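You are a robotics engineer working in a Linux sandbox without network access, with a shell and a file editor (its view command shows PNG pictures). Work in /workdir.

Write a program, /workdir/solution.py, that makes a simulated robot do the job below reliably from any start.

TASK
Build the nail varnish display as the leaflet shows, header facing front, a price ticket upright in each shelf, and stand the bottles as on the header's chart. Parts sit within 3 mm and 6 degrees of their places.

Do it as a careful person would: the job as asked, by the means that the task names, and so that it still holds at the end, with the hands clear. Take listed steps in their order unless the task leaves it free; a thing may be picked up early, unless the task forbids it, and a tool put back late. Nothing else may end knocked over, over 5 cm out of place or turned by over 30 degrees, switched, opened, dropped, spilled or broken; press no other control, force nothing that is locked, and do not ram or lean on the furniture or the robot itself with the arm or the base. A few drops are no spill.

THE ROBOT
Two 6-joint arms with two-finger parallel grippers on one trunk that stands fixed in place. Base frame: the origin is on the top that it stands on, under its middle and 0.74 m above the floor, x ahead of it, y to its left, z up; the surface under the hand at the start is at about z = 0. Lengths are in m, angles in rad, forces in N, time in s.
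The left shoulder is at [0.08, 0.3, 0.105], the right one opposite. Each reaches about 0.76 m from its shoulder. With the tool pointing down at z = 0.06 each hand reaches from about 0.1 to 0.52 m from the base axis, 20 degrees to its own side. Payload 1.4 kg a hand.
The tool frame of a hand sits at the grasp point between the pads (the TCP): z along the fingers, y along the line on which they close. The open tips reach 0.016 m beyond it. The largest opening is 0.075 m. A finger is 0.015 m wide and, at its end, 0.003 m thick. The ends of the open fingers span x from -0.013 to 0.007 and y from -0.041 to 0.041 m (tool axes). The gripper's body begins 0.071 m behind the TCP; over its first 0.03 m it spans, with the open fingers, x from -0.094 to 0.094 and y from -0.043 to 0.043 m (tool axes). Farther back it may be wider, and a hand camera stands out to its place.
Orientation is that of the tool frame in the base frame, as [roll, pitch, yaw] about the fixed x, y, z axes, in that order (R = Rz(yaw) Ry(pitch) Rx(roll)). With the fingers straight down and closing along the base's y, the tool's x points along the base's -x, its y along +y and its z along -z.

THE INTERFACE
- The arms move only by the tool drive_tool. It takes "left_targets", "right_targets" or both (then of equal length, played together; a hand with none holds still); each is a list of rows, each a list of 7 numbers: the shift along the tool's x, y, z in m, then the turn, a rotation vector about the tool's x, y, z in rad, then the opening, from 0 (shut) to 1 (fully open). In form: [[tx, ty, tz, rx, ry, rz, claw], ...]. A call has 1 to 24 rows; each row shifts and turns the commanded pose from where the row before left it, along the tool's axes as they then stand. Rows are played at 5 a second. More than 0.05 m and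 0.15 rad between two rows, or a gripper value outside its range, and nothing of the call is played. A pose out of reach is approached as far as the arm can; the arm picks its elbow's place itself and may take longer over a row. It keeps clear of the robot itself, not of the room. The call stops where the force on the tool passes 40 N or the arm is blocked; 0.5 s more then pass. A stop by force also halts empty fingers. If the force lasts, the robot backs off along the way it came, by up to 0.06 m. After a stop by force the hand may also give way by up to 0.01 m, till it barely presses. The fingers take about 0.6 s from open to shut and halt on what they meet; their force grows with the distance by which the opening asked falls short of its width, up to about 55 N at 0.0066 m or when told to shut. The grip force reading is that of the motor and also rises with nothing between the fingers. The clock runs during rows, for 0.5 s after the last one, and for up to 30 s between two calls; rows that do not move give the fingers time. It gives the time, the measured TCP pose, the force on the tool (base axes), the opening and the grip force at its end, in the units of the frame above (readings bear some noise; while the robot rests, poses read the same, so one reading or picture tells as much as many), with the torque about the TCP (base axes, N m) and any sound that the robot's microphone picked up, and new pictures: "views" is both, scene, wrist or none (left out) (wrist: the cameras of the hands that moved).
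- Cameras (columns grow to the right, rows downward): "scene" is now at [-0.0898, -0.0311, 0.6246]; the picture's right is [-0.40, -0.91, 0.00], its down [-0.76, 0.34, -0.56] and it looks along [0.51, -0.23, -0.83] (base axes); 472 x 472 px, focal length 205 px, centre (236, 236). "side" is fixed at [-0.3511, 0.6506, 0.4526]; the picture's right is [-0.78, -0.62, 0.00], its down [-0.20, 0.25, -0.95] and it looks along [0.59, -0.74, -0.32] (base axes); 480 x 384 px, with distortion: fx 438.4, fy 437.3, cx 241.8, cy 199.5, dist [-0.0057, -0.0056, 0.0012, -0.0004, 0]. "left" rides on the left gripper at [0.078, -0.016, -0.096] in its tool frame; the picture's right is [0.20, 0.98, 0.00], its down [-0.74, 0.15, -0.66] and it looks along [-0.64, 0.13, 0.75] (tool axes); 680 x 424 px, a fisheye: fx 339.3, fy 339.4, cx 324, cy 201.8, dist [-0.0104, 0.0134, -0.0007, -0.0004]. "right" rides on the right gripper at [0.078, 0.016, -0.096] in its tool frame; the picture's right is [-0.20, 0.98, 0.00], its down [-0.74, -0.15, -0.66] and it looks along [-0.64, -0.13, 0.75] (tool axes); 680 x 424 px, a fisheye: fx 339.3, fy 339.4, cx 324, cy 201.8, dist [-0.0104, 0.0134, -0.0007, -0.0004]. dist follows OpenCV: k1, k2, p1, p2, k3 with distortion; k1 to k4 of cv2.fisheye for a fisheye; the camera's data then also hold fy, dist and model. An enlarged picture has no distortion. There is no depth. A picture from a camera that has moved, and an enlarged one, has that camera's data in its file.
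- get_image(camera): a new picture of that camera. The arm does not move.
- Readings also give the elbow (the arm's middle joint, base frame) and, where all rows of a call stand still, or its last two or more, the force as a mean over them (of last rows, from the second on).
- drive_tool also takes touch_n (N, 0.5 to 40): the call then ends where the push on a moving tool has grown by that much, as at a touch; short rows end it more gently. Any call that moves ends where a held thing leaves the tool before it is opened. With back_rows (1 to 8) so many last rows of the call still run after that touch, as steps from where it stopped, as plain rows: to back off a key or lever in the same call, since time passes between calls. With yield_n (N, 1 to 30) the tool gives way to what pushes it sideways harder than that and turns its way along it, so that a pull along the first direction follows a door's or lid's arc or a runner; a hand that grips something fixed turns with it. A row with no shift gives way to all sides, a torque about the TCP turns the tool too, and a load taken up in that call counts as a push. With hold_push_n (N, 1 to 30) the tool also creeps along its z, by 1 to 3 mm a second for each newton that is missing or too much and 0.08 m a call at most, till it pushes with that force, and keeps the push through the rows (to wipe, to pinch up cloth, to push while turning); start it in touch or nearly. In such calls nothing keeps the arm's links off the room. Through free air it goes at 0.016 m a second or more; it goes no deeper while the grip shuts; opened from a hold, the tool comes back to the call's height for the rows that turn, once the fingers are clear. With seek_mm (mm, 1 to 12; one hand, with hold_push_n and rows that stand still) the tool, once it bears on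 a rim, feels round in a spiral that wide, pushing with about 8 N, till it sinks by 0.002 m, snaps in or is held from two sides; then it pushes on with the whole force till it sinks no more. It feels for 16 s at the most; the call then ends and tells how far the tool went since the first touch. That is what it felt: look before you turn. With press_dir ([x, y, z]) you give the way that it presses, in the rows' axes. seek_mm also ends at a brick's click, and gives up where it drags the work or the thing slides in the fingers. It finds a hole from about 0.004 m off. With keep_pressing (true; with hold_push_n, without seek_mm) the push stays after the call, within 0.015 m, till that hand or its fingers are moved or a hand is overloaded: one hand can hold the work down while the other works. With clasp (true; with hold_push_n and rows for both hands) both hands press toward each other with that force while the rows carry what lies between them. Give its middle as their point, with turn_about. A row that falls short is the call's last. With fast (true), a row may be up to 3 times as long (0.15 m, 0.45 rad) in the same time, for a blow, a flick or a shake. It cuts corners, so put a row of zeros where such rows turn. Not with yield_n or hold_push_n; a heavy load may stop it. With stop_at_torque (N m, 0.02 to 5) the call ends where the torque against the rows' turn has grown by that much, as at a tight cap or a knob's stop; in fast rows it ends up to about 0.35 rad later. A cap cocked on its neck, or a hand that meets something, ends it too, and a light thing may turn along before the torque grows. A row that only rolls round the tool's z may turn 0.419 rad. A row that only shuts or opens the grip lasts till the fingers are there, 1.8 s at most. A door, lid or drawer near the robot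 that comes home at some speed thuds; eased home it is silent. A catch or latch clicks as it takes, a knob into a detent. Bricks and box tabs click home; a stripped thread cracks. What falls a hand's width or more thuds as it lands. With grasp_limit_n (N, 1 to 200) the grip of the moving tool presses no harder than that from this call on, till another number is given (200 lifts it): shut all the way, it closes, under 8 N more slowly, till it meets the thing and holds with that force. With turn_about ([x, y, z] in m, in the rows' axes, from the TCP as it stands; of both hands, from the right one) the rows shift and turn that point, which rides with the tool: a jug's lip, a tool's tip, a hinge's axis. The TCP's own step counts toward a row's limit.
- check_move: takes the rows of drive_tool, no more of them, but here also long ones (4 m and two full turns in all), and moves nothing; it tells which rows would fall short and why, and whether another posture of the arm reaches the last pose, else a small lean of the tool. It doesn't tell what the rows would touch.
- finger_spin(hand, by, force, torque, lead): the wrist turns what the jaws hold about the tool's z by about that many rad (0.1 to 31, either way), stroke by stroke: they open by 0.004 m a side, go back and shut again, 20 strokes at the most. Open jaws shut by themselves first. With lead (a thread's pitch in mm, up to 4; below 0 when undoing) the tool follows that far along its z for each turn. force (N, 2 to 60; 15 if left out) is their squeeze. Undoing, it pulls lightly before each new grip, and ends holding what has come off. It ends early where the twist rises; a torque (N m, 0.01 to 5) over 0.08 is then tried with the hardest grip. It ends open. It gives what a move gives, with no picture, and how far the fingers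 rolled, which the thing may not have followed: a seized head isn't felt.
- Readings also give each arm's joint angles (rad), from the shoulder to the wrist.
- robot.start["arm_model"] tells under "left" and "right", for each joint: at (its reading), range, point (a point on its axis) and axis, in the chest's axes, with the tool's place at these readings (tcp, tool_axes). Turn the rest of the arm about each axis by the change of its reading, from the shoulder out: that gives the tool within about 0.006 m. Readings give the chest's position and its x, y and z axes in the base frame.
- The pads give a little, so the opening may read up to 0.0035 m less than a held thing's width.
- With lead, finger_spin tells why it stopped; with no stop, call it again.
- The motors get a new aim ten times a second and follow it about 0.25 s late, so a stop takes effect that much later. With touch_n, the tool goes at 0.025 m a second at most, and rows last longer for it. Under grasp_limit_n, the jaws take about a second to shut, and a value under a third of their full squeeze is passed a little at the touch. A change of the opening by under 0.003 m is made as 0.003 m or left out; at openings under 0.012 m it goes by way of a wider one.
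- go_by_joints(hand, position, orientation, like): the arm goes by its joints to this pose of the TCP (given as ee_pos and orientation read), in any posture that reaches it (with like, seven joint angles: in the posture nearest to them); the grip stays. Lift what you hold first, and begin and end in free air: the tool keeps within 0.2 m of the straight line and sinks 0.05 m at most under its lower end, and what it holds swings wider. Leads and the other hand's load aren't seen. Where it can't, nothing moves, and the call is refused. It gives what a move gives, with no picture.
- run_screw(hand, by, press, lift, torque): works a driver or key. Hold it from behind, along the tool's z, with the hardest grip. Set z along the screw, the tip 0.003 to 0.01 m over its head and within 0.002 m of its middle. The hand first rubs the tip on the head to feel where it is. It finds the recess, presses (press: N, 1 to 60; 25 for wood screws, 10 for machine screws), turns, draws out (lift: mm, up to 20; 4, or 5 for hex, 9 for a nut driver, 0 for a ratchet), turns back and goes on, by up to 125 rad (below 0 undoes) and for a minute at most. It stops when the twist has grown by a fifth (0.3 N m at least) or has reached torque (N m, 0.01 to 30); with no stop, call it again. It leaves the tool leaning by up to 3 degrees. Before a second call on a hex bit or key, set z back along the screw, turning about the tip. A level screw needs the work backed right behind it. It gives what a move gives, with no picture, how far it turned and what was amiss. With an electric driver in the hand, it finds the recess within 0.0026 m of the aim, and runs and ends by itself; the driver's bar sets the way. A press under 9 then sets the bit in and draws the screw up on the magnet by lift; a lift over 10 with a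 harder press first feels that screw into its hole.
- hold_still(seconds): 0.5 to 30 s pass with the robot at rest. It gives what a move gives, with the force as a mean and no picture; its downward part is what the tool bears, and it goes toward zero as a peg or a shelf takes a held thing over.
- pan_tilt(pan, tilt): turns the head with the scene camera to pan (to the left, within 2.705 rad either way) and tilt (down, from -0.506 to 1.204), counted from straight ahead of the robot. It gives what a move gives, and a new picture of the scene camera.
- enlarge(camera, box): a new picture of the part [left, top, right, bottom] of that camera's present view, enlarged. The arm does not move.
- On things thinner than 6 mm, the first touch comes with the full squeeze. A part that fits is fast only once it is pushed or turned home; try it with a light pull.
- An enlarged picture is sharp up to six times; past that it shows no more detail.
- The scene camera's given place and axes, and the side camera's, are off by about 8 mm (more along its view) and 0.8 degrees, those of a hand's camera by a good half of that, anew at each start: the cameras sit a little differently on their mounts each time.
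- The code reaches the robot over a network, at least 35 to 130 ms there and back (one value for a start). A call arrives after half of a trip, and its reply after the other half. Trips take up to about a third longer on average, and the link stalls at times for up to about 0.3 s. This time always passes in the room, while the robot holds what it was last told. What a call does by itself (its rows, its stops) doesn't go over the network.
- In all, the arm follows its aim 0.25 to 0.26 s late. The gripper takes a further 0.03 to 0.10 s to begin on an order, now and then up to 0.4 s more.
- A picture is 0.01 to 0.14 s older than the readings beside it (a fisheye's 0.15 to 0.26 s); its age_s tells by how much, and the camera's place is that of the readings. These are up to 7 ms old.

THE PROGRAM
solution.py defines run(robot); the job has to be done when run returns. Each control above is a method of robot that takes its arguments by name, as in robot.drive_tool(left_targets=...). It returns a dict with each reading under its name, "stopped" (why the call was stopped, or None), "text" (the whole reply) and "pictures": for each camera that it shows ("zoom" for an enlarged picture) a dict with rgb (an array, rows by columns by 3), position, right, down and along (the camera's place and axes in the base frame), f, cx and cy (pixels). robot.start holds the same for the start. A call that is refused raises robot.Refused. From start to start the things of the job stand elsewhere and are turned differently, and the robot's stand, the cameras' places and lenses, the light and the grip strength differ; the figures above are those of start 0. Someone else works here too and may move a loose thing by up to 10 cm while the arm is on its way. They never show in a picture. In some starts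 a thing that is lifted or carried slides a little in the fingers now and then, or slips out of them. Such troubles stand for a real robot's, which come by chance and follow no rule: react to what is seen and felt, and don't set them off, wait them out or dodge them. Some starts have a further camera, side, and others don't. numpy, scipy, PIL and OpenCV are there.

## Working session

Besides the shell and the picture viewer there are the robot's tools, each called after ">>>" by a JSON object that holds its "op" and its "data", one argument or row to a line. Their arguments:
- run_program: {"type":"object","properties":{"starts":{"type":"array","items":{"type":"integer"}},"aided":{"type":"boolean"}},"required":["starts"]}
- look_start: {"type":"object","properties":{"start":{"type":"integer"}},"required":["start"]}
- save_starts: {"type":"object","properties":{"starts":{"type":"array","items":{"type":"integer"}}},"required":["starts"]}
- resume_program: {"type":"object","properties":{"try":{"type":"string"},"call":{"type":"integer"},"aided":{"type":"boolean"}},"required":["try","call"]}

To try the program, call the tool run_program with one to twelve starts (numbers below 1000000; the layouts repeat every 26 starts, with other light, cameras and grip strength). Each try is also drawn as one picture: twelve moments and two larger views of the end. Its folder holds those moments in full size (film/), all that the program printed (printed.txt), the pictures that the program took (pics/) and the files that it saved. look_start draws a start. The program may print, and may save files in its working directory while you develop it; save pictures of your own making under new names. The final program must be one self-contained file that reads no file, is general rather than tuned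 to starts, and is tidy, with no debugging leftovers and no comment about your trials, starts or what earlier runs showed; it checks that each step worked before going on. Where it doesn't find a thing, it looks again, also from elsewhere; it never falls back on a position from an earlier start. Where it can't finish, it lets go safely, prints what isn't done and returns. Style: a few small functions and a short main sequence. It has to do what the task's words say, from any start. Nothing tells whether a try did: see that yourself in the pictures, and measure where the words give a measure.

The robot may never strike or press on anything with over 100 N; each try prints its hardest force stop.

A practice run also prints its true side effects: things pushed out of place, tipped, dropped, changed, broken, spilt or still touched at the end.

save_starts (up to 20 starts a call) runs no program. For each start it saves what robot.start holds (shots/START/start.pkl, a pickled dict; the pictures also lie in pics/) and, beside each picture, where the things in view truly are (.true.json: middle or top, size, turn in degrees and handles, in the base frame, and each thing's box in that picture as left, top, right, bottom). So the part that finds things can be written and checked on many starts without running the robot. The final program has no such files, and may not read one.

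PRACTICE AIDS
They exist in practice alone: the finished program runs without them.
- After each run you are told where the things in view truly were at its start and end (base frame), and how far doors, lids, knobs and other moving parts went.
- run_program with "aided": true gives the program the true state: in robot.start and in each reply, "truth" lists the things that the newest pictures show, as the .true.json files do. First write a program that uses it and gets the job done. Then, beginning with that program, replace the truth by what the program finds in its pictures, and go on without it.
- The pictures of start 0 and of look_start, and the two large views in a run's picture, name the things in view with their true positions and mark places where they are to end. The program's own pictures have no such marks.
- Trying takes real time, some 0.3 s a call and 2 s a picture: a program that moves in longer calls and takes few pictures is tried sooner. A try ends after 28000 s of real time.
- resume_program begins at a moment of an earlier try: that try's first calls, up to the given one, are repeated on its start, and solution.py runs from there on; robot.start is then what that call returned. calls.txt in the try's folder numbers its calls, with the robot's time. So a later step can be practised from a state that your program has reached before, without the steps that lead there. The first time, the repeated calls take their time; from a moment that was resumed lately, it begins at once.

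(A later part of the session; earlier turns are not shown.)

View /tmp/m.png

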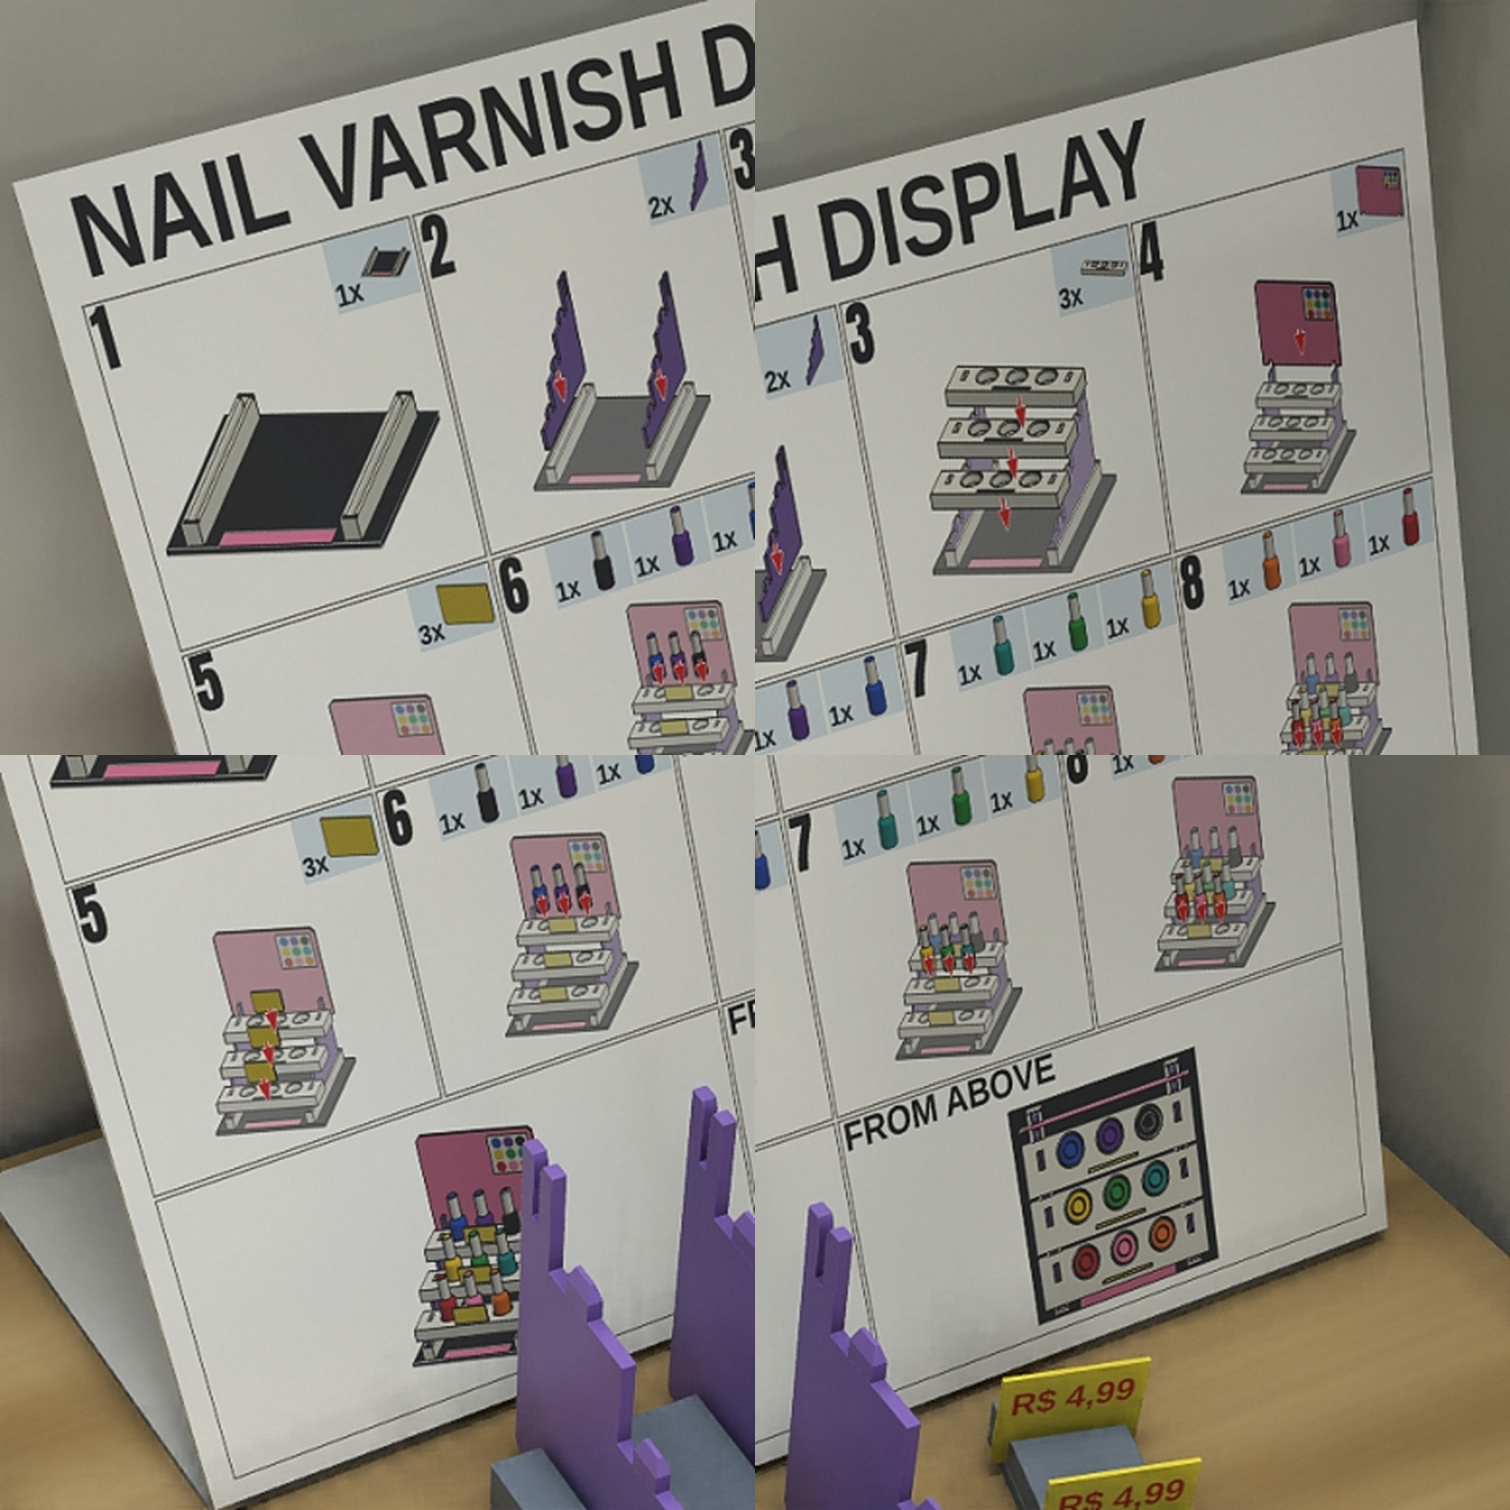

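View /tmp/m2.png

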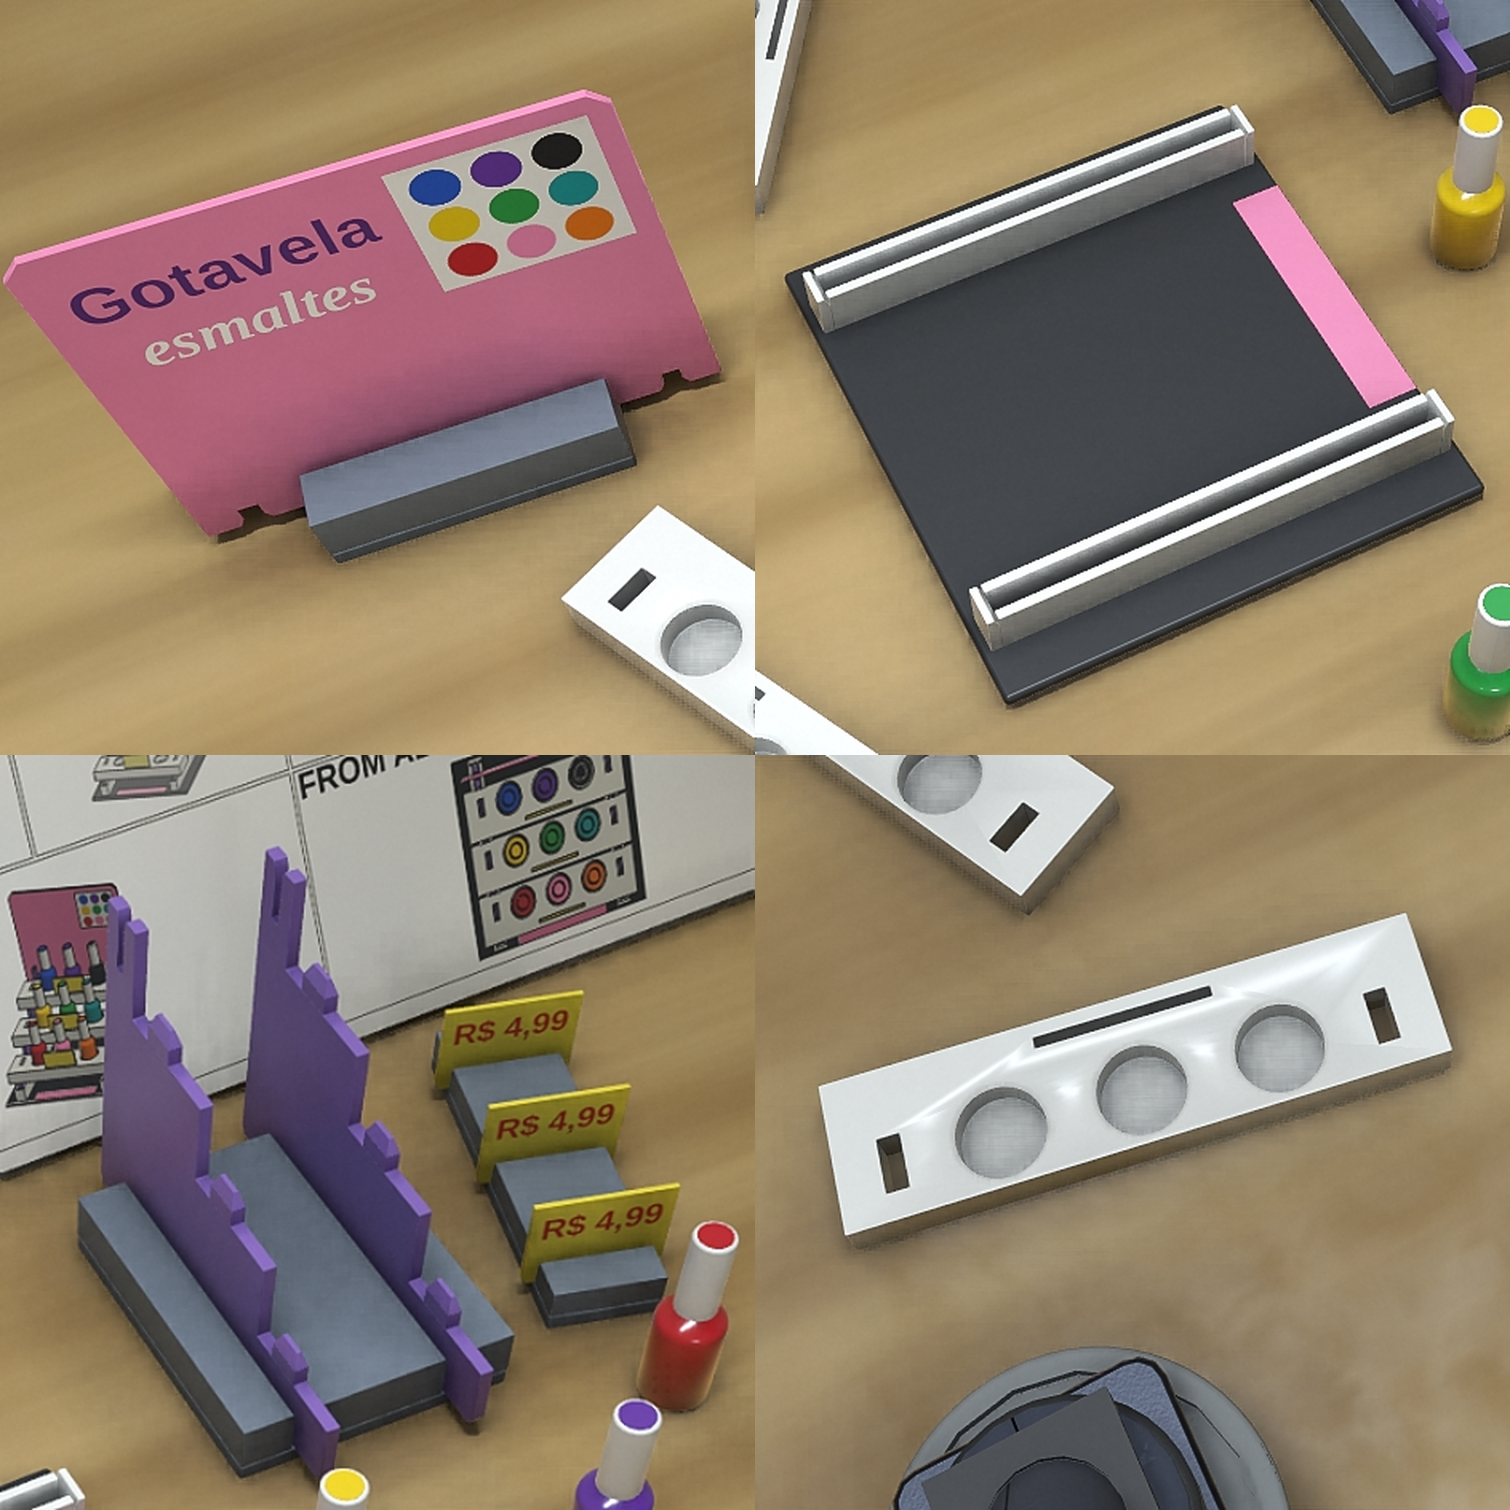

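View /workdir/runs/003_start2/film.png

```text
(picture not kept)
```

```bash
cd /workdir; cat > lay.py <<'EOF'
import json,glob,numpy as np,cv2
def truth(s):
    th={}
    for f in glob.glob(f'shots/{s%26}/pics/*.true.json'):
        for t in json.load(open(f))['things']:
            th[(t['name'],tuple(t['centre']))]=t
    return [th[k] for k in sorted(th)]
if __name__=='__main__':
    W=np.full((4*400,7*270,3),255,np.uint8)
    for s in range(26):
        im=np.full((270,400,3),255,np.uint8)
        def px(p): return (int(200-p[1]*300-20),int(250-p[0]*300-20))
        print(s,end=' ')
        for t in truth(s):
            c=np.array(t['centre'][:2]);a=np.radians(t['yaw']);R=np.array([[np.cos(a),-np.sin(a)],[np.sin(a),np.cos(a)]])
            sx,sy=t['size'][0]/2,t['size'][1]/2
            P=[px(c+R@np.array(v)) for v in [(-sx,-sy),(sx,-sy),(sx,sy),(-sx,sy)]]
            col={'bla':(0,0,0),'pur':(200,0,130),'whi':(130,130,130),'pin':(200,100,255)}.get(t['name'][:3],(0,160,200))
            cv2.polylines(im,[np.array(P)],True,col,1)
            if 'base' in t['name'] or 'shelf' in t['name']: cv2.line(im,P[0],P[1],(0,0,255),2)
            if 'base' in t['name']: print('base',t['centre'][:2],t['yaw'],end=' ')
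            if 'header' in t['name']: print('hdr',t['centre'][:2],t['yaw'],end=' ')
            if 'side' in t['name']: print('side',t['centre'][:2],t['yaw'],end=' ')
        tk=[t for t in truth(s) if 'ticket' in t['name']]
        print('tk',tk[1]['centre'][:2],tk[1]['yaw'],len(truth(s)))
        for y in (.3,-.3): cv2.circle(im,px((0.06,y)),12,(0,0,0),2)
        cv2.putText(im,str(s),(5,20),0,.7,(0,0,0),2)
        cv2.rectangle(im,(0,0),(399,269),(0,0,0))
        if s==0: W=np.full((7*270,4*400,3),255,np.uint8)
        W[(s//4)*270:(s//4+1)*270,(s%4)*400:(s%4+1)*400]=im
    cv2.imwrite('/tmp/m.png',W)
EOF
python3 lay.py
```

```text
0 base [0.393, -0.201] -102.0 hdr [0.536, -0.007] -96.0 side [0.425, -0.385] -82.0 side [0.433, -0.44] -82.0 tk [0.413, -0.53] -104.0 16
1 base [0.247, -0.011] 2.0 hdr [0.524, 0.226] -91.0 side [0.413, -0.206] -91.0 side [0.414, -0.15] -91.0 tk [0.406, -0.362] -97.0 16
2 base [0.31, -0.213] 0.0 hdr [0.41, 0.036] -95.0 side [0.435, -0.435] -92.0 side [0.436, -0.379] -92.0 tk [0.446, -0.518] -106.0 16
3 base [0.373, 0.11] -89.0 hdr [0.524, 0.29] -113.0 side [0.418, -0.11] -95.0 side [0.423, -0.054] -95.0 tk [0.441, -0.217] -51.0 16
4 base [0.405, -0.224] -91.0 hdr [0.586, -0.044] -72.0 side [0.417, -0.425] -98.0 side [0.424, -0.369] -98.0 tk [0.43, -0.545] -98.0 16
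5 base [0.252, -0.122] 11.0 hdr [0.521, 0.131] -75.0 side [0.409, -0.327] -98.0 side [0.416, -0.271] -98.0 tk [0.401, -0.451] -83.0 16
6 base [0.353, -0.012] 82.0 hdr [0.476, 0.197] -111.0 side [0.421, -0.249] -94.0 side [0.425, -0.193] -94.0 tk [0.417, -0.352] -108.0 16
7 base [0.379, -0.126] -88.0 hdr [0.528, -0.005] -92.0 side [0.426, -0.323] -90.0 side [0.427, -0.267] -90.0 tk [0.397, -0.453] -106.0 16
8 base [0.33, -0.307] -83.0 hdr [0.544, -0.166] -78.0 side [0.432, -0.528] -97.0 side [0.439, -0.472] -97.0 tk [0.432, -0.633] -87.0 16
9 base [0.338, -0.215] -91.0 hdr [0.482, -0.04] -109.0 side [0.417, -0.374] -77.0 side [0.429, -0.429] -77.0 tk [0.426, -0.565] -102.0 16
10 base [0.379, 0.096] -99.0 hdr [0.536, 0.292] -90.0 side [0.409, -0.086] -87.0 side [0.411, -0.142] -87.0 tk [0.446, -0.237] -123.0 16
11 base [0.403, -0.223] -88.0 hdr [0.566, 0.015] -60.0 side [0.427, -0.428] -90.0 side [0.427, -0.372] -90.0 tk [0.45, -0.55] -76.0 16
12 base [0.385, 0.1] -13.0 hdr [0.582, 0.251] -52.0 side [0.418, -0.086] -79.0 side [0.429, -0.141] -79.0 tk [0.434, -0.254] -62.0 16
13 base [0.35, -0.099] -90.0 hdr [0.452, 0.16] -104.0 side [0.432, -0.247] -83.0 side [0.439, -0.302] -83.0 tk [0.427, -0.429] -70.0 16
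14 base [0.375, -0.329] -178.0 hdr [0.545, -0.165] -56.0 side [0.418, -0.464] -87.0 side [0.421, -0.52] -87.0 tk [0.443, -0.632] -116.0 16
15 base [0.342, -0.104] -81.0 hdr [0.496, 0.129] -76.0 side [0.418, -0.339] -95.0 side [0.423, -0.283] -95.0 tk [0.402, -0.422] -107.0 16
16 base [0.363, -0.202] -90.0 hdr [0.436, 0.001] -64.0 side [0.423, -0.348] -87.0 side [0.426, -0.404] -87.0 tk [0.421, -0.494] -99.0 16
17 base [0.215, 0.123] 6.0 hdr [0.443, 0.192] -112.0 side [0.416, -0.073] -107.0 side [0.432, -0.02] -107.0 tk [0.4, -0.252] -64.0 16
18 base [0.387, 0.064] -2.0 hdr [0.488, 0.357] -98.0 side [0.411, -0.132] -91.0 side [0.412, -0.076] -91.0 tk [0.407, -0.232] -92.0 16
19 base [0.298, 0.041] -89.0 hdr [0.536, 0.228] -67.0 side [0.408, -0.164] -97.0 side [0.415, -0.108] -97.0 tk [0.425, -0.294] -81.0 16
20 base [0.415, -0.204] -7.0 hdr [0.524, 0.028] -115.0 side [0.445, -0.391] -89.0 side [0.446, -0.447] -89.0 tk [0.427, -0.556] -91.0 16
21 base [0.411, -0.209] 72.0 hdr [0.545, 0.011] -87.0 side [0.429, -0.371] -86.0 side [0.433, -0.427] -86.0 tk [0.428, -0.543] -72.0 16
22 base [0.393, -0.317] -176.0 hdr [0.512, -0.064] -86.0 side [0.429, -0.512] -95.0 side [0.434, -0.456] -95.0 tk [0.423, -0.665] -126.0 16
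23 base [0.356, 0.031] 11.0 hdr [0.49, 0.229] -91.0 side [0.411, -0.215] -102.0 side [0.422, -0.16] -102.0 tk [0.426, -0.313] -72.0 16
24 base [0.22, 0.075] -6.0 hdr [0.52, 0.34] -71.0 side [0.421, -0.138] -95.0 side [0.426, -0.083] -95.0 tk [0.45, -0.258] -114.0 16
25 base [0.36, 0.142] 172.0 hdr [0.476, 0.357] -101.0 side [0.43, -0.062] -75.0 side [0.444, -0.116] -75.0 tk [0.432, -0.236] -82.0 16
```

View /tmp/m.png

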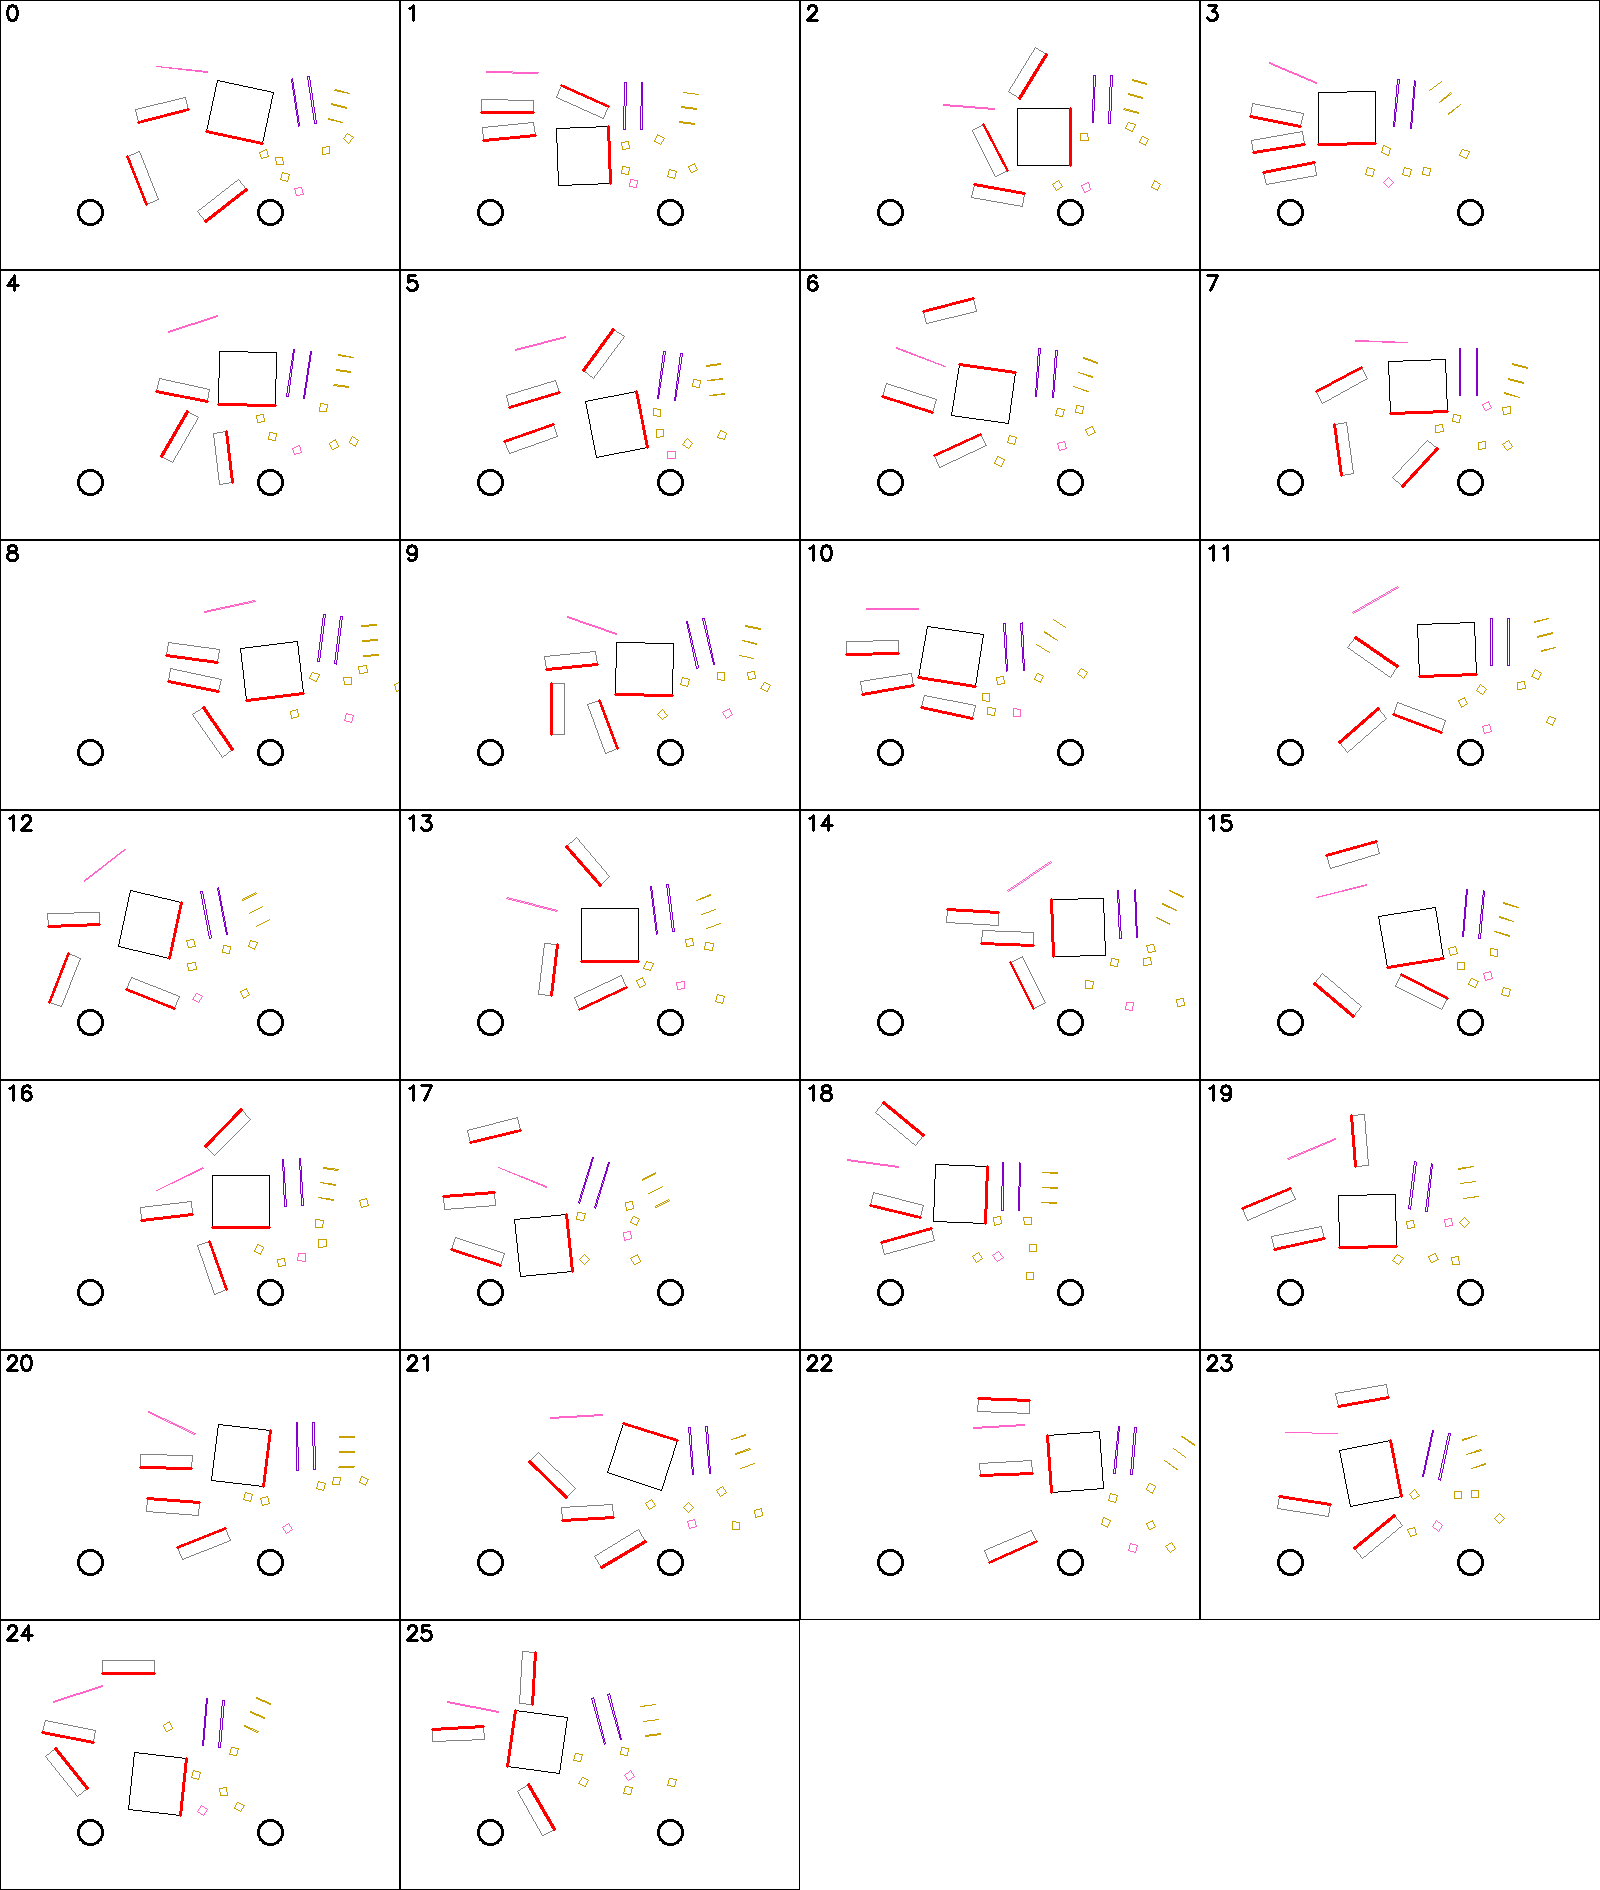

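```bash
cd /workdir; python3 -c "
import pickle,numpy as np
from scipy.spatial.transform import Rotation as Ro
np.set_printoptions(precision=4,suppress=True)
for s in (0,1,7,12,21):
  d=pickle.load(open(f'shots/{s}/start.pkl','rb'))
  for h in ('left','right'):
    m=d['arm_model'][h];P=np.array(m['point']);A=np.array(m['axis']);q=np.array(m['at'])
    R=np.array(m['tool_axes']).T
    # wrist point
    a,b=A[5],A[6];t=np.linalg.lstsq(np.c_[a,-b],P[6]-P[5],rcond=None)[0];W=P[5]+t[0]*a
    u=P[3]-P[1];v=P[4]-P[3];w=W-P[4]
    rad=(P[1]-P[0])*[1,1,0];r0=np.linalg.norm(rad);rad/=r0
    ang=lambda v:np.arctan2(v@rad,v[2])
    print(s,h,P[0],r0.round(4),np.array([np.linalg.norm(x) for x in(u,v,w)]),np.array([ang(u)-q[1],ang(v)-q[1]-q[3],ang(w)%(2*np.pi)-q[1]-q[3]-q[4]]),R.T@(W-m['tcp']), (np.array(m['tcp'])+d['chest position']-d[h+'_ee_pos']))
  for c in ('left','right'):
    p=d['pictures'][c];R=Ro.from_euler('xyz',d[c+'_orientation']).as_matrix()
    print('   cam',c,R.T@(p['position']-d[c+'_ee_pos']),R.T@p['right'],R.T@p['along'],p['f'],p['cx'],p['cy'],p['dist'],p['rgb'].shape)
"
python3 -c "
import pickle,numpy as np
for s in range(26):
  d=pickle.load(open(f'/workdir/shots/{s}/start.pkl','rb'))
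  print(s,[(c,p['rgb'].shape[:2],p['f'],p.get('model'),int(p['rgb'].mean())) for c,p in d['pictures'].items() if c!='left'], d['pictures'].get('side',{}).get('position'))
"
```

```text
0 left [ 0.06    0.3    -0.0409] 0.02 [0.264  0.2522 0.074 ] [-0.0002 -0.2405 -0.0012] [-0.0441  0.     -0.1664] [-0.0002 -0.0002 -0.0001]
0 right [ 0.06   -0.3    -0.0409] 0.02 [0.264  0.2523 0.074 ] [-0.0002 -0.2403  0.0003] [-0.044   0.0001 -0.1663] [-0.0001  0.0001 -0.0001]
   cam left [ 0.0782 -0.0163 -0.0961] [0.2041 0.9789 0.0018] [-0.6432  0.1327  0.7541] 339.3 324.0 201.8 [-0.0104  0.0134 -0.0007 -0.0004] (424, 680, 3)
   cam right [ 0.0781  0.0154 -0.0967] [-0.2023  0.9794  0.0015] [-0.6426 -0.1339  0.7544] 339.3 324.0 201.8 [-0.0104  0.0134 -0.0007 -0.0004] (424, 680, 3)
1 left [ 0.06    0.3    -0.0409] 0.02 [0.264  0.2522 0.074 ] [-0.0001 -0.2403 -0.0007] [-0.044  -0.     -0.1663] [ 0.0002  0.0002 -0.0002]
1 right [ 0.06   -0.3    -0.0409] 0.02 [0.264  0.2522 0.074 ] [-0.     -0.2404 -0.0005] [-0.044   0.     -0.1663] [0.0003 0.0003 0.    ]
   cam left [ 0.0785 -0.0159 -0.0961] [0.2037 0.979  0.    ] [-0.6425  0.1336  0.7545] 339.3 324.0 201.8 [-0.0104  0.0134 -0.0007 -0.0004] (424, 680, 3)
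   cam right [ 0.0776  0.0173 -0.0964] [-0.2018  0.9794  0.0001] [-0.6434 -0.1326  0.7541] 339.3 324.0 201.8 [-0.0104  0.0134 -0.0007 -0.0004] (424, 680, 3)
7 left [ 0.06    0.3    -0.0409] 0.02 [0.264  0.2523 0.074 ] [-0.0001 -0.2402  0.0008] [-0.044   0.     -0.1662] [ 0.     -0.0001  0.0001]
7 right [ 0.06   -0.3    -0.0409] 0.02 [0.264  0.2522 0.0741] [ 0.0002 -0.2404 -0.0013] [-0.044  -0.     -0.1663] [-0.0001 -0.0002  0.0002]
   cam left [ 0.0783 -0.0165 -0.0964] [ 0.2011  0.9795 -0.0014] [-0.643   0.1332  0.7543] 339.3 324.0 201.8 [-0.0104  0.0134 -0.0007 -0.0004] (424, 680, 3)
   cam right [ 0.0791  0.0161 -0.0968] [-0.2027  0.9792 -0.0004] [-0.643  -0.1329  0.7541] 339.3 324.0 201.8 [-0.0104  0.0134 -0.0007 -0.0004] (424, 680, 3)
12 left [ 0.06    0.3    -0.0409] 0.02 [0.264  0.2522 0.074 ] [ 0.0002 -0.2403 -0.0004] [-0.0441 -0.     -0.1663] [-0.0001  0.      0.0002]
12 right [ 0.06   -0.3    -0.0409] 0.02 [0.264  0.2523 0.074 ] [-0.0001 -0.24   -0.0004] [-0.044  -0.0001 -0.1663] [-0.0001  0.0001  0.0002]
   cam left [ 0.0779 -0.0164 -0.0963] [0.2033 0.9791 0.0003] [-0.6422  0.1331  0.7549] 339.3 324.0 201.8 [-0.0104  0.0134 -0.0007 -0.0004] (424, 680, 3)
   cam right [ 0.0784  0.0155 -0.0965] [-0.2028  0.9792  0.0007] [-0.6425 -0.1337  0.7545] 339.3 324.0 201.8 [-0.0104  0.0134 -0.0007 -0.0004] (424, 680, 3)
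21 left [ 0.06    0.3    -0.0409] 0.02 [0.2641 0.2522 0.0739] [ 0.0001 -0.24    0.0004] [-0.044   0.0001 -0.1663] [-0.0001  0.      0.0002]
21 right [ 0.06   -0.3    -0.0409] 0.02 [0.264  0.2522 0.074 ] [-0.0001 -0.2402 -0.0002] [-0.044  -0.     -0.1663] [ 0.     -0.0001  0.0002]
   cam left [ 0.0786 -0.0164 -0.0964] [0.2033 0.9791 0.0022] [-0.644   0.132   0.7536] 339.3 324.0 201.8 [-0.0104  0.0134 -0.0007 -0.0004] (424, 680, 3)
   cam right [ 0.0787  0.0167 -0.0966] [-0.2015  0.9795  0.0006] [-0.6448 -0.1332  0.7527] 339.3 324.0 201.8 [-0.0104  0.0134 -0.0007 -0.0004] (424, 680, 3)
0 [('scene', (472, 472), 204.9, None, 119), ('right', (424, 680), 339.3, 'fisheye', 92), ('side', (384, 480), 438.4, 'radial', 115)] [-0.3511  0.6506  0.4526]
1 [('scene', (472, 472), 176.2, None, 153), ('right', (424, 680), 339.3, 'fisheye', 111), ('side', (384, 480), 432.6, 'radial', 127)] [-0.3448  0.6517  0.3228]
2 [('scene', (472, 472), 236.3, None, 125), ('right', (424, 680), 339.3, 'fisheye', 89), ('side', (384, 480), 397.9, 'radial', 112)] [-0.2547  0.605   0.5647]
3 [('scene', (472, 472), 233.7, None, 162), ('right', (424, 680), 339.3, 'fisheye', 91), ('side', (384, 480), 528.8, 'radial', 120)] [-0.6662  1.2617  0.823 ]
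4 [('scene', (472, 472), 184.1, None, 150), ('right', (424, 680), 339.3, 'fisheye', 88), ('side', (384, 480), 528.8, 'radial', 109)] [-0.2731  0.9375  0.6992]
5 [('scene', (472, 472), 176.1, None, 132), ('right', (424, 680), 339.3, 'fisheye', 107), ('side', (384, 480), 528.8, 'radial', 125)] [-0.8729  1.034   0.7128]
6 [('scene', (472, 472), 184.0, None, 116), ('right', (424, 680), 339.3, 'fisheye', 111), ('side', (384, 480), 472.8, 'radial', 128)] [-0.0846  0.6593  0.5499]
7 [('scene', (472, 472), 176.8, None, 108), ('right', (424, 680), 339.3, 'fisheye', 81), ('side', (384, 480), 419.2, 'radial', 99)] [-0.2573  0.595   0.5465]
8 [('scene', (472, 472), 179.2, None, 139), ('right', (424, 680), 339.3, 'fisheye', 104), ('side', (384, 480), 283.5, 'radial', 142)] [ 0.3518 -0.0672  1.1852]
9 [('scene', (472, 472), 210.4, None, 128), ('right', (424, 680), 339.3, 'fisheye', 94), ('side', (384, 480), 528.8, 'radial', 114)] [0.2439 0.7848 0.4393]
10 [('scene', (472, 472), 221.2, None, 131), ('right', (424, 680), 339.3, 'fisheye', 85), ('side', (384, 480), 528.8, 'radial', 109)] [-0.5018  0.9746  0.5134]
11 [('scene', (472, 472), 218.3, None, 158), ('right', (424, 680), 339.3, 'fisheye', 93), ('side', (384, 480), 343.4, 'radial', 121)] [ 0.3122 -0.1954  1.1531]
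12 [('scene', (472, 472), 209.7, None, 136), ('right', (424, 680), 339.3, 'fisheye', 92), ('side', (384, 480), 438.4, 'radial', 137)] [-0.2201  0.7712  0.5152]
13 [('scene', (472, 472), 187.1, None, 131), ('right', (424, 680), 339.3, 'fisheye', 100), ('side', (384, 480), 528.8, 'radial', 139)] [-0.4936  0.8266  0.7153]
14 [('scene', (472, 472), 189.4, None, 125), ('right', (424, 680), 339.3, 'fisheye', 107), ('side', (384, 480), 396.0, 'radial', 114)] [-0.2562  0.6587  0.4835]
15 [('scene', (472, 472), 216.6, None, 121), ('right', (424, 680), 339.3, 'fisheye', 95), ('side', (384, 480), 441.4, 'radial', 118)] [-0.1208  0.6604  0.5315]
16 [('scene', (472, 472), 218.5, None, 126), ('right', (424, 680), 339.3, 'fisheye', 83), ('side', (384, 480), 481.2, 'radial', 120)] [-0.1049  0.637   0.3932]
17 [('scene', (472, 472), 177.4, None, 124), ('right', (424, 680), 339.3, 'fisheye', 96), ('side', (384, 480), 445.1, 'radial', 124)] [0.1143 0.9478 0.4089]
18 [('scene', (472, 472), 242.5, None, 124), ('right', (424, 680), 339.3, 'fisheye', 107), ('side', (384, 480), 528.8, 'radial', 122)] [0.1464 1.2954 0.4461]
19 [('scene', (472, 472), 195.6, None, 151), ('right', (424, 680), 339.3, 'fisheye', 101), ('side', (384, 480), 528.8, 'radial', 130)] [0.163  0.9714 0.3261]
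20 [('scene', (472, 472), 195.4, None, 138), ('right', (424, 680), 339.3, 'fisheye', 112), ('side', (384, 480), 521.9, 'radial', 131)] [-0.2704  0.5604  0.4315]
21 [('scene', (472, 472), 235.4, None, 109), ('right', (424, 680), 339.3, 'fisheye', 83), ('side', (384, 480), 528.8, 'radial', 114)] [-0.2906  0.9967  0.5431]
22 [('scene', (472, 472), 195.2, None, 114), ('right', (424, 680), 339.3, 'fisheye', 94), ('side', (384, 480), 528.8, 'radial', 113)] [0.34   0.804  0.4171]
23 [('scene', (472, 472), 220.5, None, 112), ('right', (424, 680), 339.3, 'fisheye', 102), ('side', (384, 480), 441.9, 'radial', 117)] [-0.2969  0.6555  0.3903]
24 [('scene', (472, 472), 184.8, None, 129), ('right', (424, 680), 339.3, 'fisheye', 88), ('side', (384, 480), 528.8, 'radial', 129)] [0.1941 1.3312 0.4233]
25 [('scene', (472, 472), 230.1, None, 122), ('right', (424, 680), 339.3, 'fisheye', 110), ('side', (384, 480), 486.7, 'radial', 123)] [0.2815 0.9855 0.5295]
```

```bash
cd /workdir; cat > lib.py <<'EOF'
import numpy as np, cv2, pickle, time
from scipy.spatial.transform import Rotation as Rot
np.set_printoptions(precision=4,suppress=True,linewidth=200)
D=np.pi/180
def rot(v): return cv2.Rodrigues(np.asarray(v,float))[0]
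def rotvec(R): return Rot.from_matrix(R).as_rotvec()
def pose(p=(0,0,0),R=None,yaw=0.):
    T=np.eye(4);T[:3,:3]=rot([0,0,yaw]) if R is None else R;T[:3,3]=p;return T
def inv(T): return pose(-T[:3,:3].T@T[:3,3],T[:3,:3].T)
def app(T,P): return np.asarray(P)@T[:3,:3].T+T[:3,3]
def tool(p,h,t=0.,lean=0.): return pose(p,rot([0,0,h])@np.diag([-1.,1,-1])@rot([lean,0,0])@rot([0,-t,0]))
SH={'left':np.array([.06,.3,.105]),'right':np.array([.06,-.3,.105])}
def ik(hand,T):
    T=np.asarray(T);R=T[...,:3,:3]
    W=T[...,:3,3]+R@np.array([-.044,0,-.1663])-SH[hand]
    a=np.arctan2(W[...,1],W[...,0]);c,s=np.cos(a),np.sin(a);z0=0*a
    rad=np.stack([c,s,z0],-1);lat=np.stack([-s,c,z0],-1)
    z=R[...,2];zr=(z*rad).sum(-1);zl=(z*lat).sum(-1)
    pitch=np.arctan2(zr,z[...,2])%(2*np.pi);q6=np.arcsin(np.clip(zl,-1,1))
    ax6=-np.cos(pitch)[...,None]*rad+np.sin(pitch)[...,None]*np.array([0,0,1.])
    q7=np.arctan2((R[...,1]*ax6).sum(-1),-(R[...,0]*ax6).sum(-1))
    r=np.hypot(W[...,0],W[...,1])-.02-.074*np.sin(pitch);h=W[...,2]-.074*np.cos(pitch)
    d=np.hypot(r,h);L1,L2=.264,.2522
    bend=np.arccos(np.clip((d*d-L1*L1-L2*L2)/(2*L1*L2),-1,1))
    q2=np.arctan2(r,h)-np.arctan2(L2*np.sin(bend),L1+L2*np.cos(bend));q4=bend+.2403;q5=pitch-q2-q4
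    q=np.stack([a,q2,q4,q5,q6,q7],-1)
    m=np.stack([2.5-abs(a),q2+1.536,3.054-q4,1.536-abs(q5),1.536-abs(q6),2.059-abs(q7),(L1+L2-d)*8],-1)
    return q,m
class Arm:
    def __init__(s,robot,hand):
        s.r=robot;s.h=hand;s.read(robot.start);s.claw=min(1,s.gap/.075)
    def read(s,d):
        s.last=d;h=s.h
        s.T=pose(d[h+'_ee_pos'],Rot.from_euler('xyz',d[h+'_orientation']).as_matrix());s.gap=d[h+'_finger_gap'];s.F=np.array(d[h+'_force']);s.q=np.array(d[h+'_joint angles'])
    def rows(s,A,B,step=.03,turn=.12,claw=None):
        rv=rotvec(A[:3,:3].T@B[:3,:3]);d=B[:3,3]-A[:3,3]
        n=max(1,int(np.ceil(max(np.linalg.norm(d)/step,np.linalg.norm(rv)/turn))))
        return [[*((A[:3,:3]@rot(rv*i/n)).T@d/n),*(rv/n),s.claw if claw is None else claw] for i in range(n)]
    def play(s,rows,**kw):
        for i in range(0,len(rows),24):
            d=s.r.drive_tool(**{s.h+'_targets':[[float(x) for x in r] for r in rows[i:i+24]]},**kw);s.read(d)
            if d['stopped']: print('STOP',d['stopped']);break
        return d
    def go(s,B,**kw):
        return s.play(s.rows(s.T,B,**{k:kw.pop(k) for k in ('step','turn') if k in kw}),**kw)
    def grip(s,c,**kw):
        s.claw=c;return s.play([[0]*6+[c]]*3,**kw)
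def err(A,B): return np.r_[(A[:3,3]-B[:3,3])*1000,rotvec(A[:3,:3]@B[:3,:3].T)/D].round(2)
EOF
python3 -c "
from lib import *
d=pickle.load(open('shots/0/start.pkl','rb'))
for h in SH:
    print(ik(h,pose(d[h+'_ee_pos'],Rot.from_euler('xyz',d[h+'_orientation']).as_matrix()))[0],d[h+'_joint angles'])
rs=np.arange(0.0,.8,.005)
for hd,t,l in [(0,-15,0),(0,0,0),(0,10,0),(0,20,0),(0,30,0),(0,45,0),(0,60,0),(90,0,0),(90,20,0),(90,45,0),(60,30,0),(60,45,0),(60,60,0),(45,45,0)]:
    print('head',hd,'tilt',t,end=': ')
    for z in (.015,.06,.1,.14,.18,.22,.26,.3):
        T=np.array([tool([.06+r,-.3,z],hd*D,t*D) for r in rs]);ok=ik('right',T)[1].min(-1)>.03
        print(z,(f'{rs[ok].min():.2f}-{rs[ok].max():.2f}' if ok.any() else '---------'),end=' | ')
    print()
"
```

```text
[-0.0098  0.4399  1.3284  1.3831 -0.0087 -0.0144] [0.01, 0.44, 0.0, 1.33, 1.382, 1.56, 0.016]
[-1.0904  0.3901  1.3882  1.3657 -0.0078 -1.0748] [-1.089, 0.389, 0.0, 1.391, 1.365, 1.58, -1.075]
head 0 tilt -15: 0.015 0.00-0.38 | 0.06 0.00-0.34 | 0.1 0.06-0.28 | 0.14 --------- | 0.18 --------- | 0.22 --------- | 0.26 --------- | 0.3 --------- | 
head 0 tilt 0: 0.015 0.00-0.47 | 0.06 0.01-0.44 | 0.1 0.04-0.41 | 0.14 0.10-0.35 | 0.18 --------- | 0.22 --------- | 0.26 --------- | 0.3 --------- | 
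head 0 tilt 10: 0.015 0.01-0.51 | 0.06 0.02-0.49 | 0.1 0.04-0.47 | 0.14 0.07-0.43 | 0.18 0.14-0.38 | 0.22 --------- | 0.26 --------- | 0.3 --------- | 
head 0 tilt 20: 0.015 0.02-0.55 | 0.06 0.03-0.53 | 0.1 0.04-0.52 | 0.14 0.07-0.49 | 0.18 0.10-0.46 | 0.22 0.15-0.41 | 0.26 --------- | 0.3 --------- | 
head 0 tilt 30: 0.015 0.06-0.59 | 0.06 0.05-0.58 | 0.1 0.05-0.56 | 0.14 0.06-0.54 | 0.18 0.07-0.51 | 0.22 0.10-0.48 | 0.26 0.15-0.43 | 0.3 0.28-0.32 | 
head 0 tilt 45: 0.015 0.13-0.66 | 0.06 0.11-0.65 | 0.1 0.09-0.63 | 0.14 0.09-0.61 | 0.18 0.09-0.59 | 0.22 0.09-0.56 | 0.26 0.09-0.53 | 0.3 0.12-0.48 | 
head 0 tilt 60: 0.015 0.27-0.71 | 0.06 0.18-0.70 | 0.1 0.15-0.70 | 0.14 0.12-0.68 | 0.18 0.12-0.66 | 0.22 0.12-0.64 | 0.26 0.12-0.61 | 0.3 0.12-0.58 | 
head 90 tilt 0: 0.015 0.00-0.51 | 0.06 0.03-0.48 | 0.1 0.07-0.45 | 0.14 0.14-0.39 | 0.18 --------- | 0.22 --------- | 0.26 --------- | 0.3 --------- | 
head 90 tilt 20: 0.015 0.04-0.51 | 0.06 0.07-0.48 | 0.1 0.10-0.44 | 0.14 0.17-0.38 | 0.18 --------- | 0.22 --------- | 0.26 --------- | 0.3 --------- | 
head 90 tilt 45: 0.015 0.25-0.48 | 0.06 0.25-0.44 | 0.1 0.25-0.38 | 0.14 --------- | 0.18 --------- | 0.22 --------- | 0.26 --------- | 0.3 --------- | 
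head 60 tilt 30: 0.015 0.06-0.55 | 0.06 0.07-0.53 | 0.1 0.10-0.52 | 0.14 0.12-0.49 | 0.18 0.17-0.45 | 0.22 0.26-0.35 | 0.26 --------- | 0.3 --------- | 
head 60 tilt 45: 0.015 0.11-0.58 | 0.06 0.11-0.57 | 0.1 0.13-0.55 | 0.14 0.16-0.53 | 0.18 0.19-0.50 | 0.22 0.24-0.46 | 0.26 --------- | 0.3 --------- | 
head 60 tilt 60: 0.015 0.18-0.61 | 0.06 0.18-0.59 | 0.1 0.18-0.58 | 0.14 0.20-0.57 | 0.18 0.22-0.54 | 0.22 0.26-0.52 | 0.26 0.30-0.48 | 0.3 --------- | 
head 45 tilt 45: 0.015 0.10-0.61 | 0.06 0.10-0.60 | 0.1 0.12-0.58 | 0.14 0.14-0.57 | 0.18 0.15-0.54 | 0.22 0.18-0.51 | 0.26 0.21-0.47 | 0.3 0.28-0.40 | 
```

```bash
cd /workdir; cat >> lib.py <<'EOF'
def proj(p,P):
    R=np.array([p['right'],p['down'],p['along']]);c=(np.asarray(P)-p['position'])@R.T
    x,y=c[...,0]/c[...,2],c[...,1]/c[...,2]
    if p.get('model')=='fisheye':
        r=np.hypot(c[...,0],c[...,1])+1e-12;th=np.arctan2(r,c[...,2]);k=p['dist'];td=th*(1+k[0]*th**2+k[1]*th**4+k[2]*th**6+k[3]*th**8)
        x,y=c[...,0]*td/r,c[...,1]*td/r
    return np.stack([p['f']*x+p['cx'],p.get('fy',p['f'])*y+p['cy']],-1)
def zoom_at(robot,cam,pic,P,rad):
    u=proj(pic,P);w=pic['f']*rad/np.linalg.norm(np.asarray(P)-pic['position'])
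    H,W=pic['rgb'].shape[:2]
    return robot.enlarge(camera=cam,box=[int(max(0,u[0]-w)),int(max(0,u[1]-w)),int(min(W,u[0]+w)),int(min(H,u[1]+w))])['pictures']['zoom']
def save(name,p): cv2.imwrite(name+'.png',p['rgb'][...,::-1])
def info(p): return {k:(v if k!='rgb' else v.shape) for k,v in p.items()}
EOF
cat > solution.py <<'EOF'
import sys; sys.path.insert(0,'/workdir')
from lib import *
def run(robot):
    R=Arm(robot,'right');L=Arm(robot,'left')
    sc=robot.start['pictures']['scene'];sd=robot.start['pictures']['side']
    t0=time.time()
    for box in ([0,0,680,424],[112,0,536,424],[0,0,200,200],[250,100,400,250],[0,0,340,424]):
        p=robot.enlarge(camera='right',box=box)['pictures']['zoom'];print(box,info(p),time.time()-t0);save('z%d_%d'%(box[0],box[2]),p)
    p=robot.get_image(camera='right')['pictures']['right'];print(info(p),time.time()-t0);save('r',p)
    for k,(T) in enumerate([tool([.3,-.15,.18],20*D,25*D),tool([.3,-.1,.16],-50*D,10*D),tool([.28,-.05,.16],110*D,20*D)]):
        print(ik('right',T))
        d=R.go(T);print(k,err(R.T,T),R.F,d['time_s'],time.time()-t0)
        d=R.go(T);print(k,err(R.T,T),R.F,d['time_s'],time.time()-t0)
        c=app(R.T,[0,0,-.07])
        save(f'g{k}a',zoom_at(robot,'scene',sc,c,.16));save(f'g{k}b',zoom_at(robot,'side',sd,c,.16))
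    print(d['text'])
    T=tool([.28,-.1,.15],40*D,10*D);R.go(T)
    for ax in range(6):
        for st in (1,1,1,1,-1,-1,-1,-1):
            A=R.T.copy();row=[0]*6+[1];row[ax]=st*(.001 if ax<3 else .5*D)
            d=R.play([row]);dT=inv(A)@R.T
            print(ax,st,(dT[:3,3]*1000).round(2),(rotvec(dT[:3,:3])/D).round(2),R.F,round(d['time_s'],2))
    print(time.time()-t0)
    A=R.T.copy();robot.hold_still(seconds=2);R.play([[0]*6+[1]]);print(err(R.T,A))
EOF
```

```text
(no output)
```

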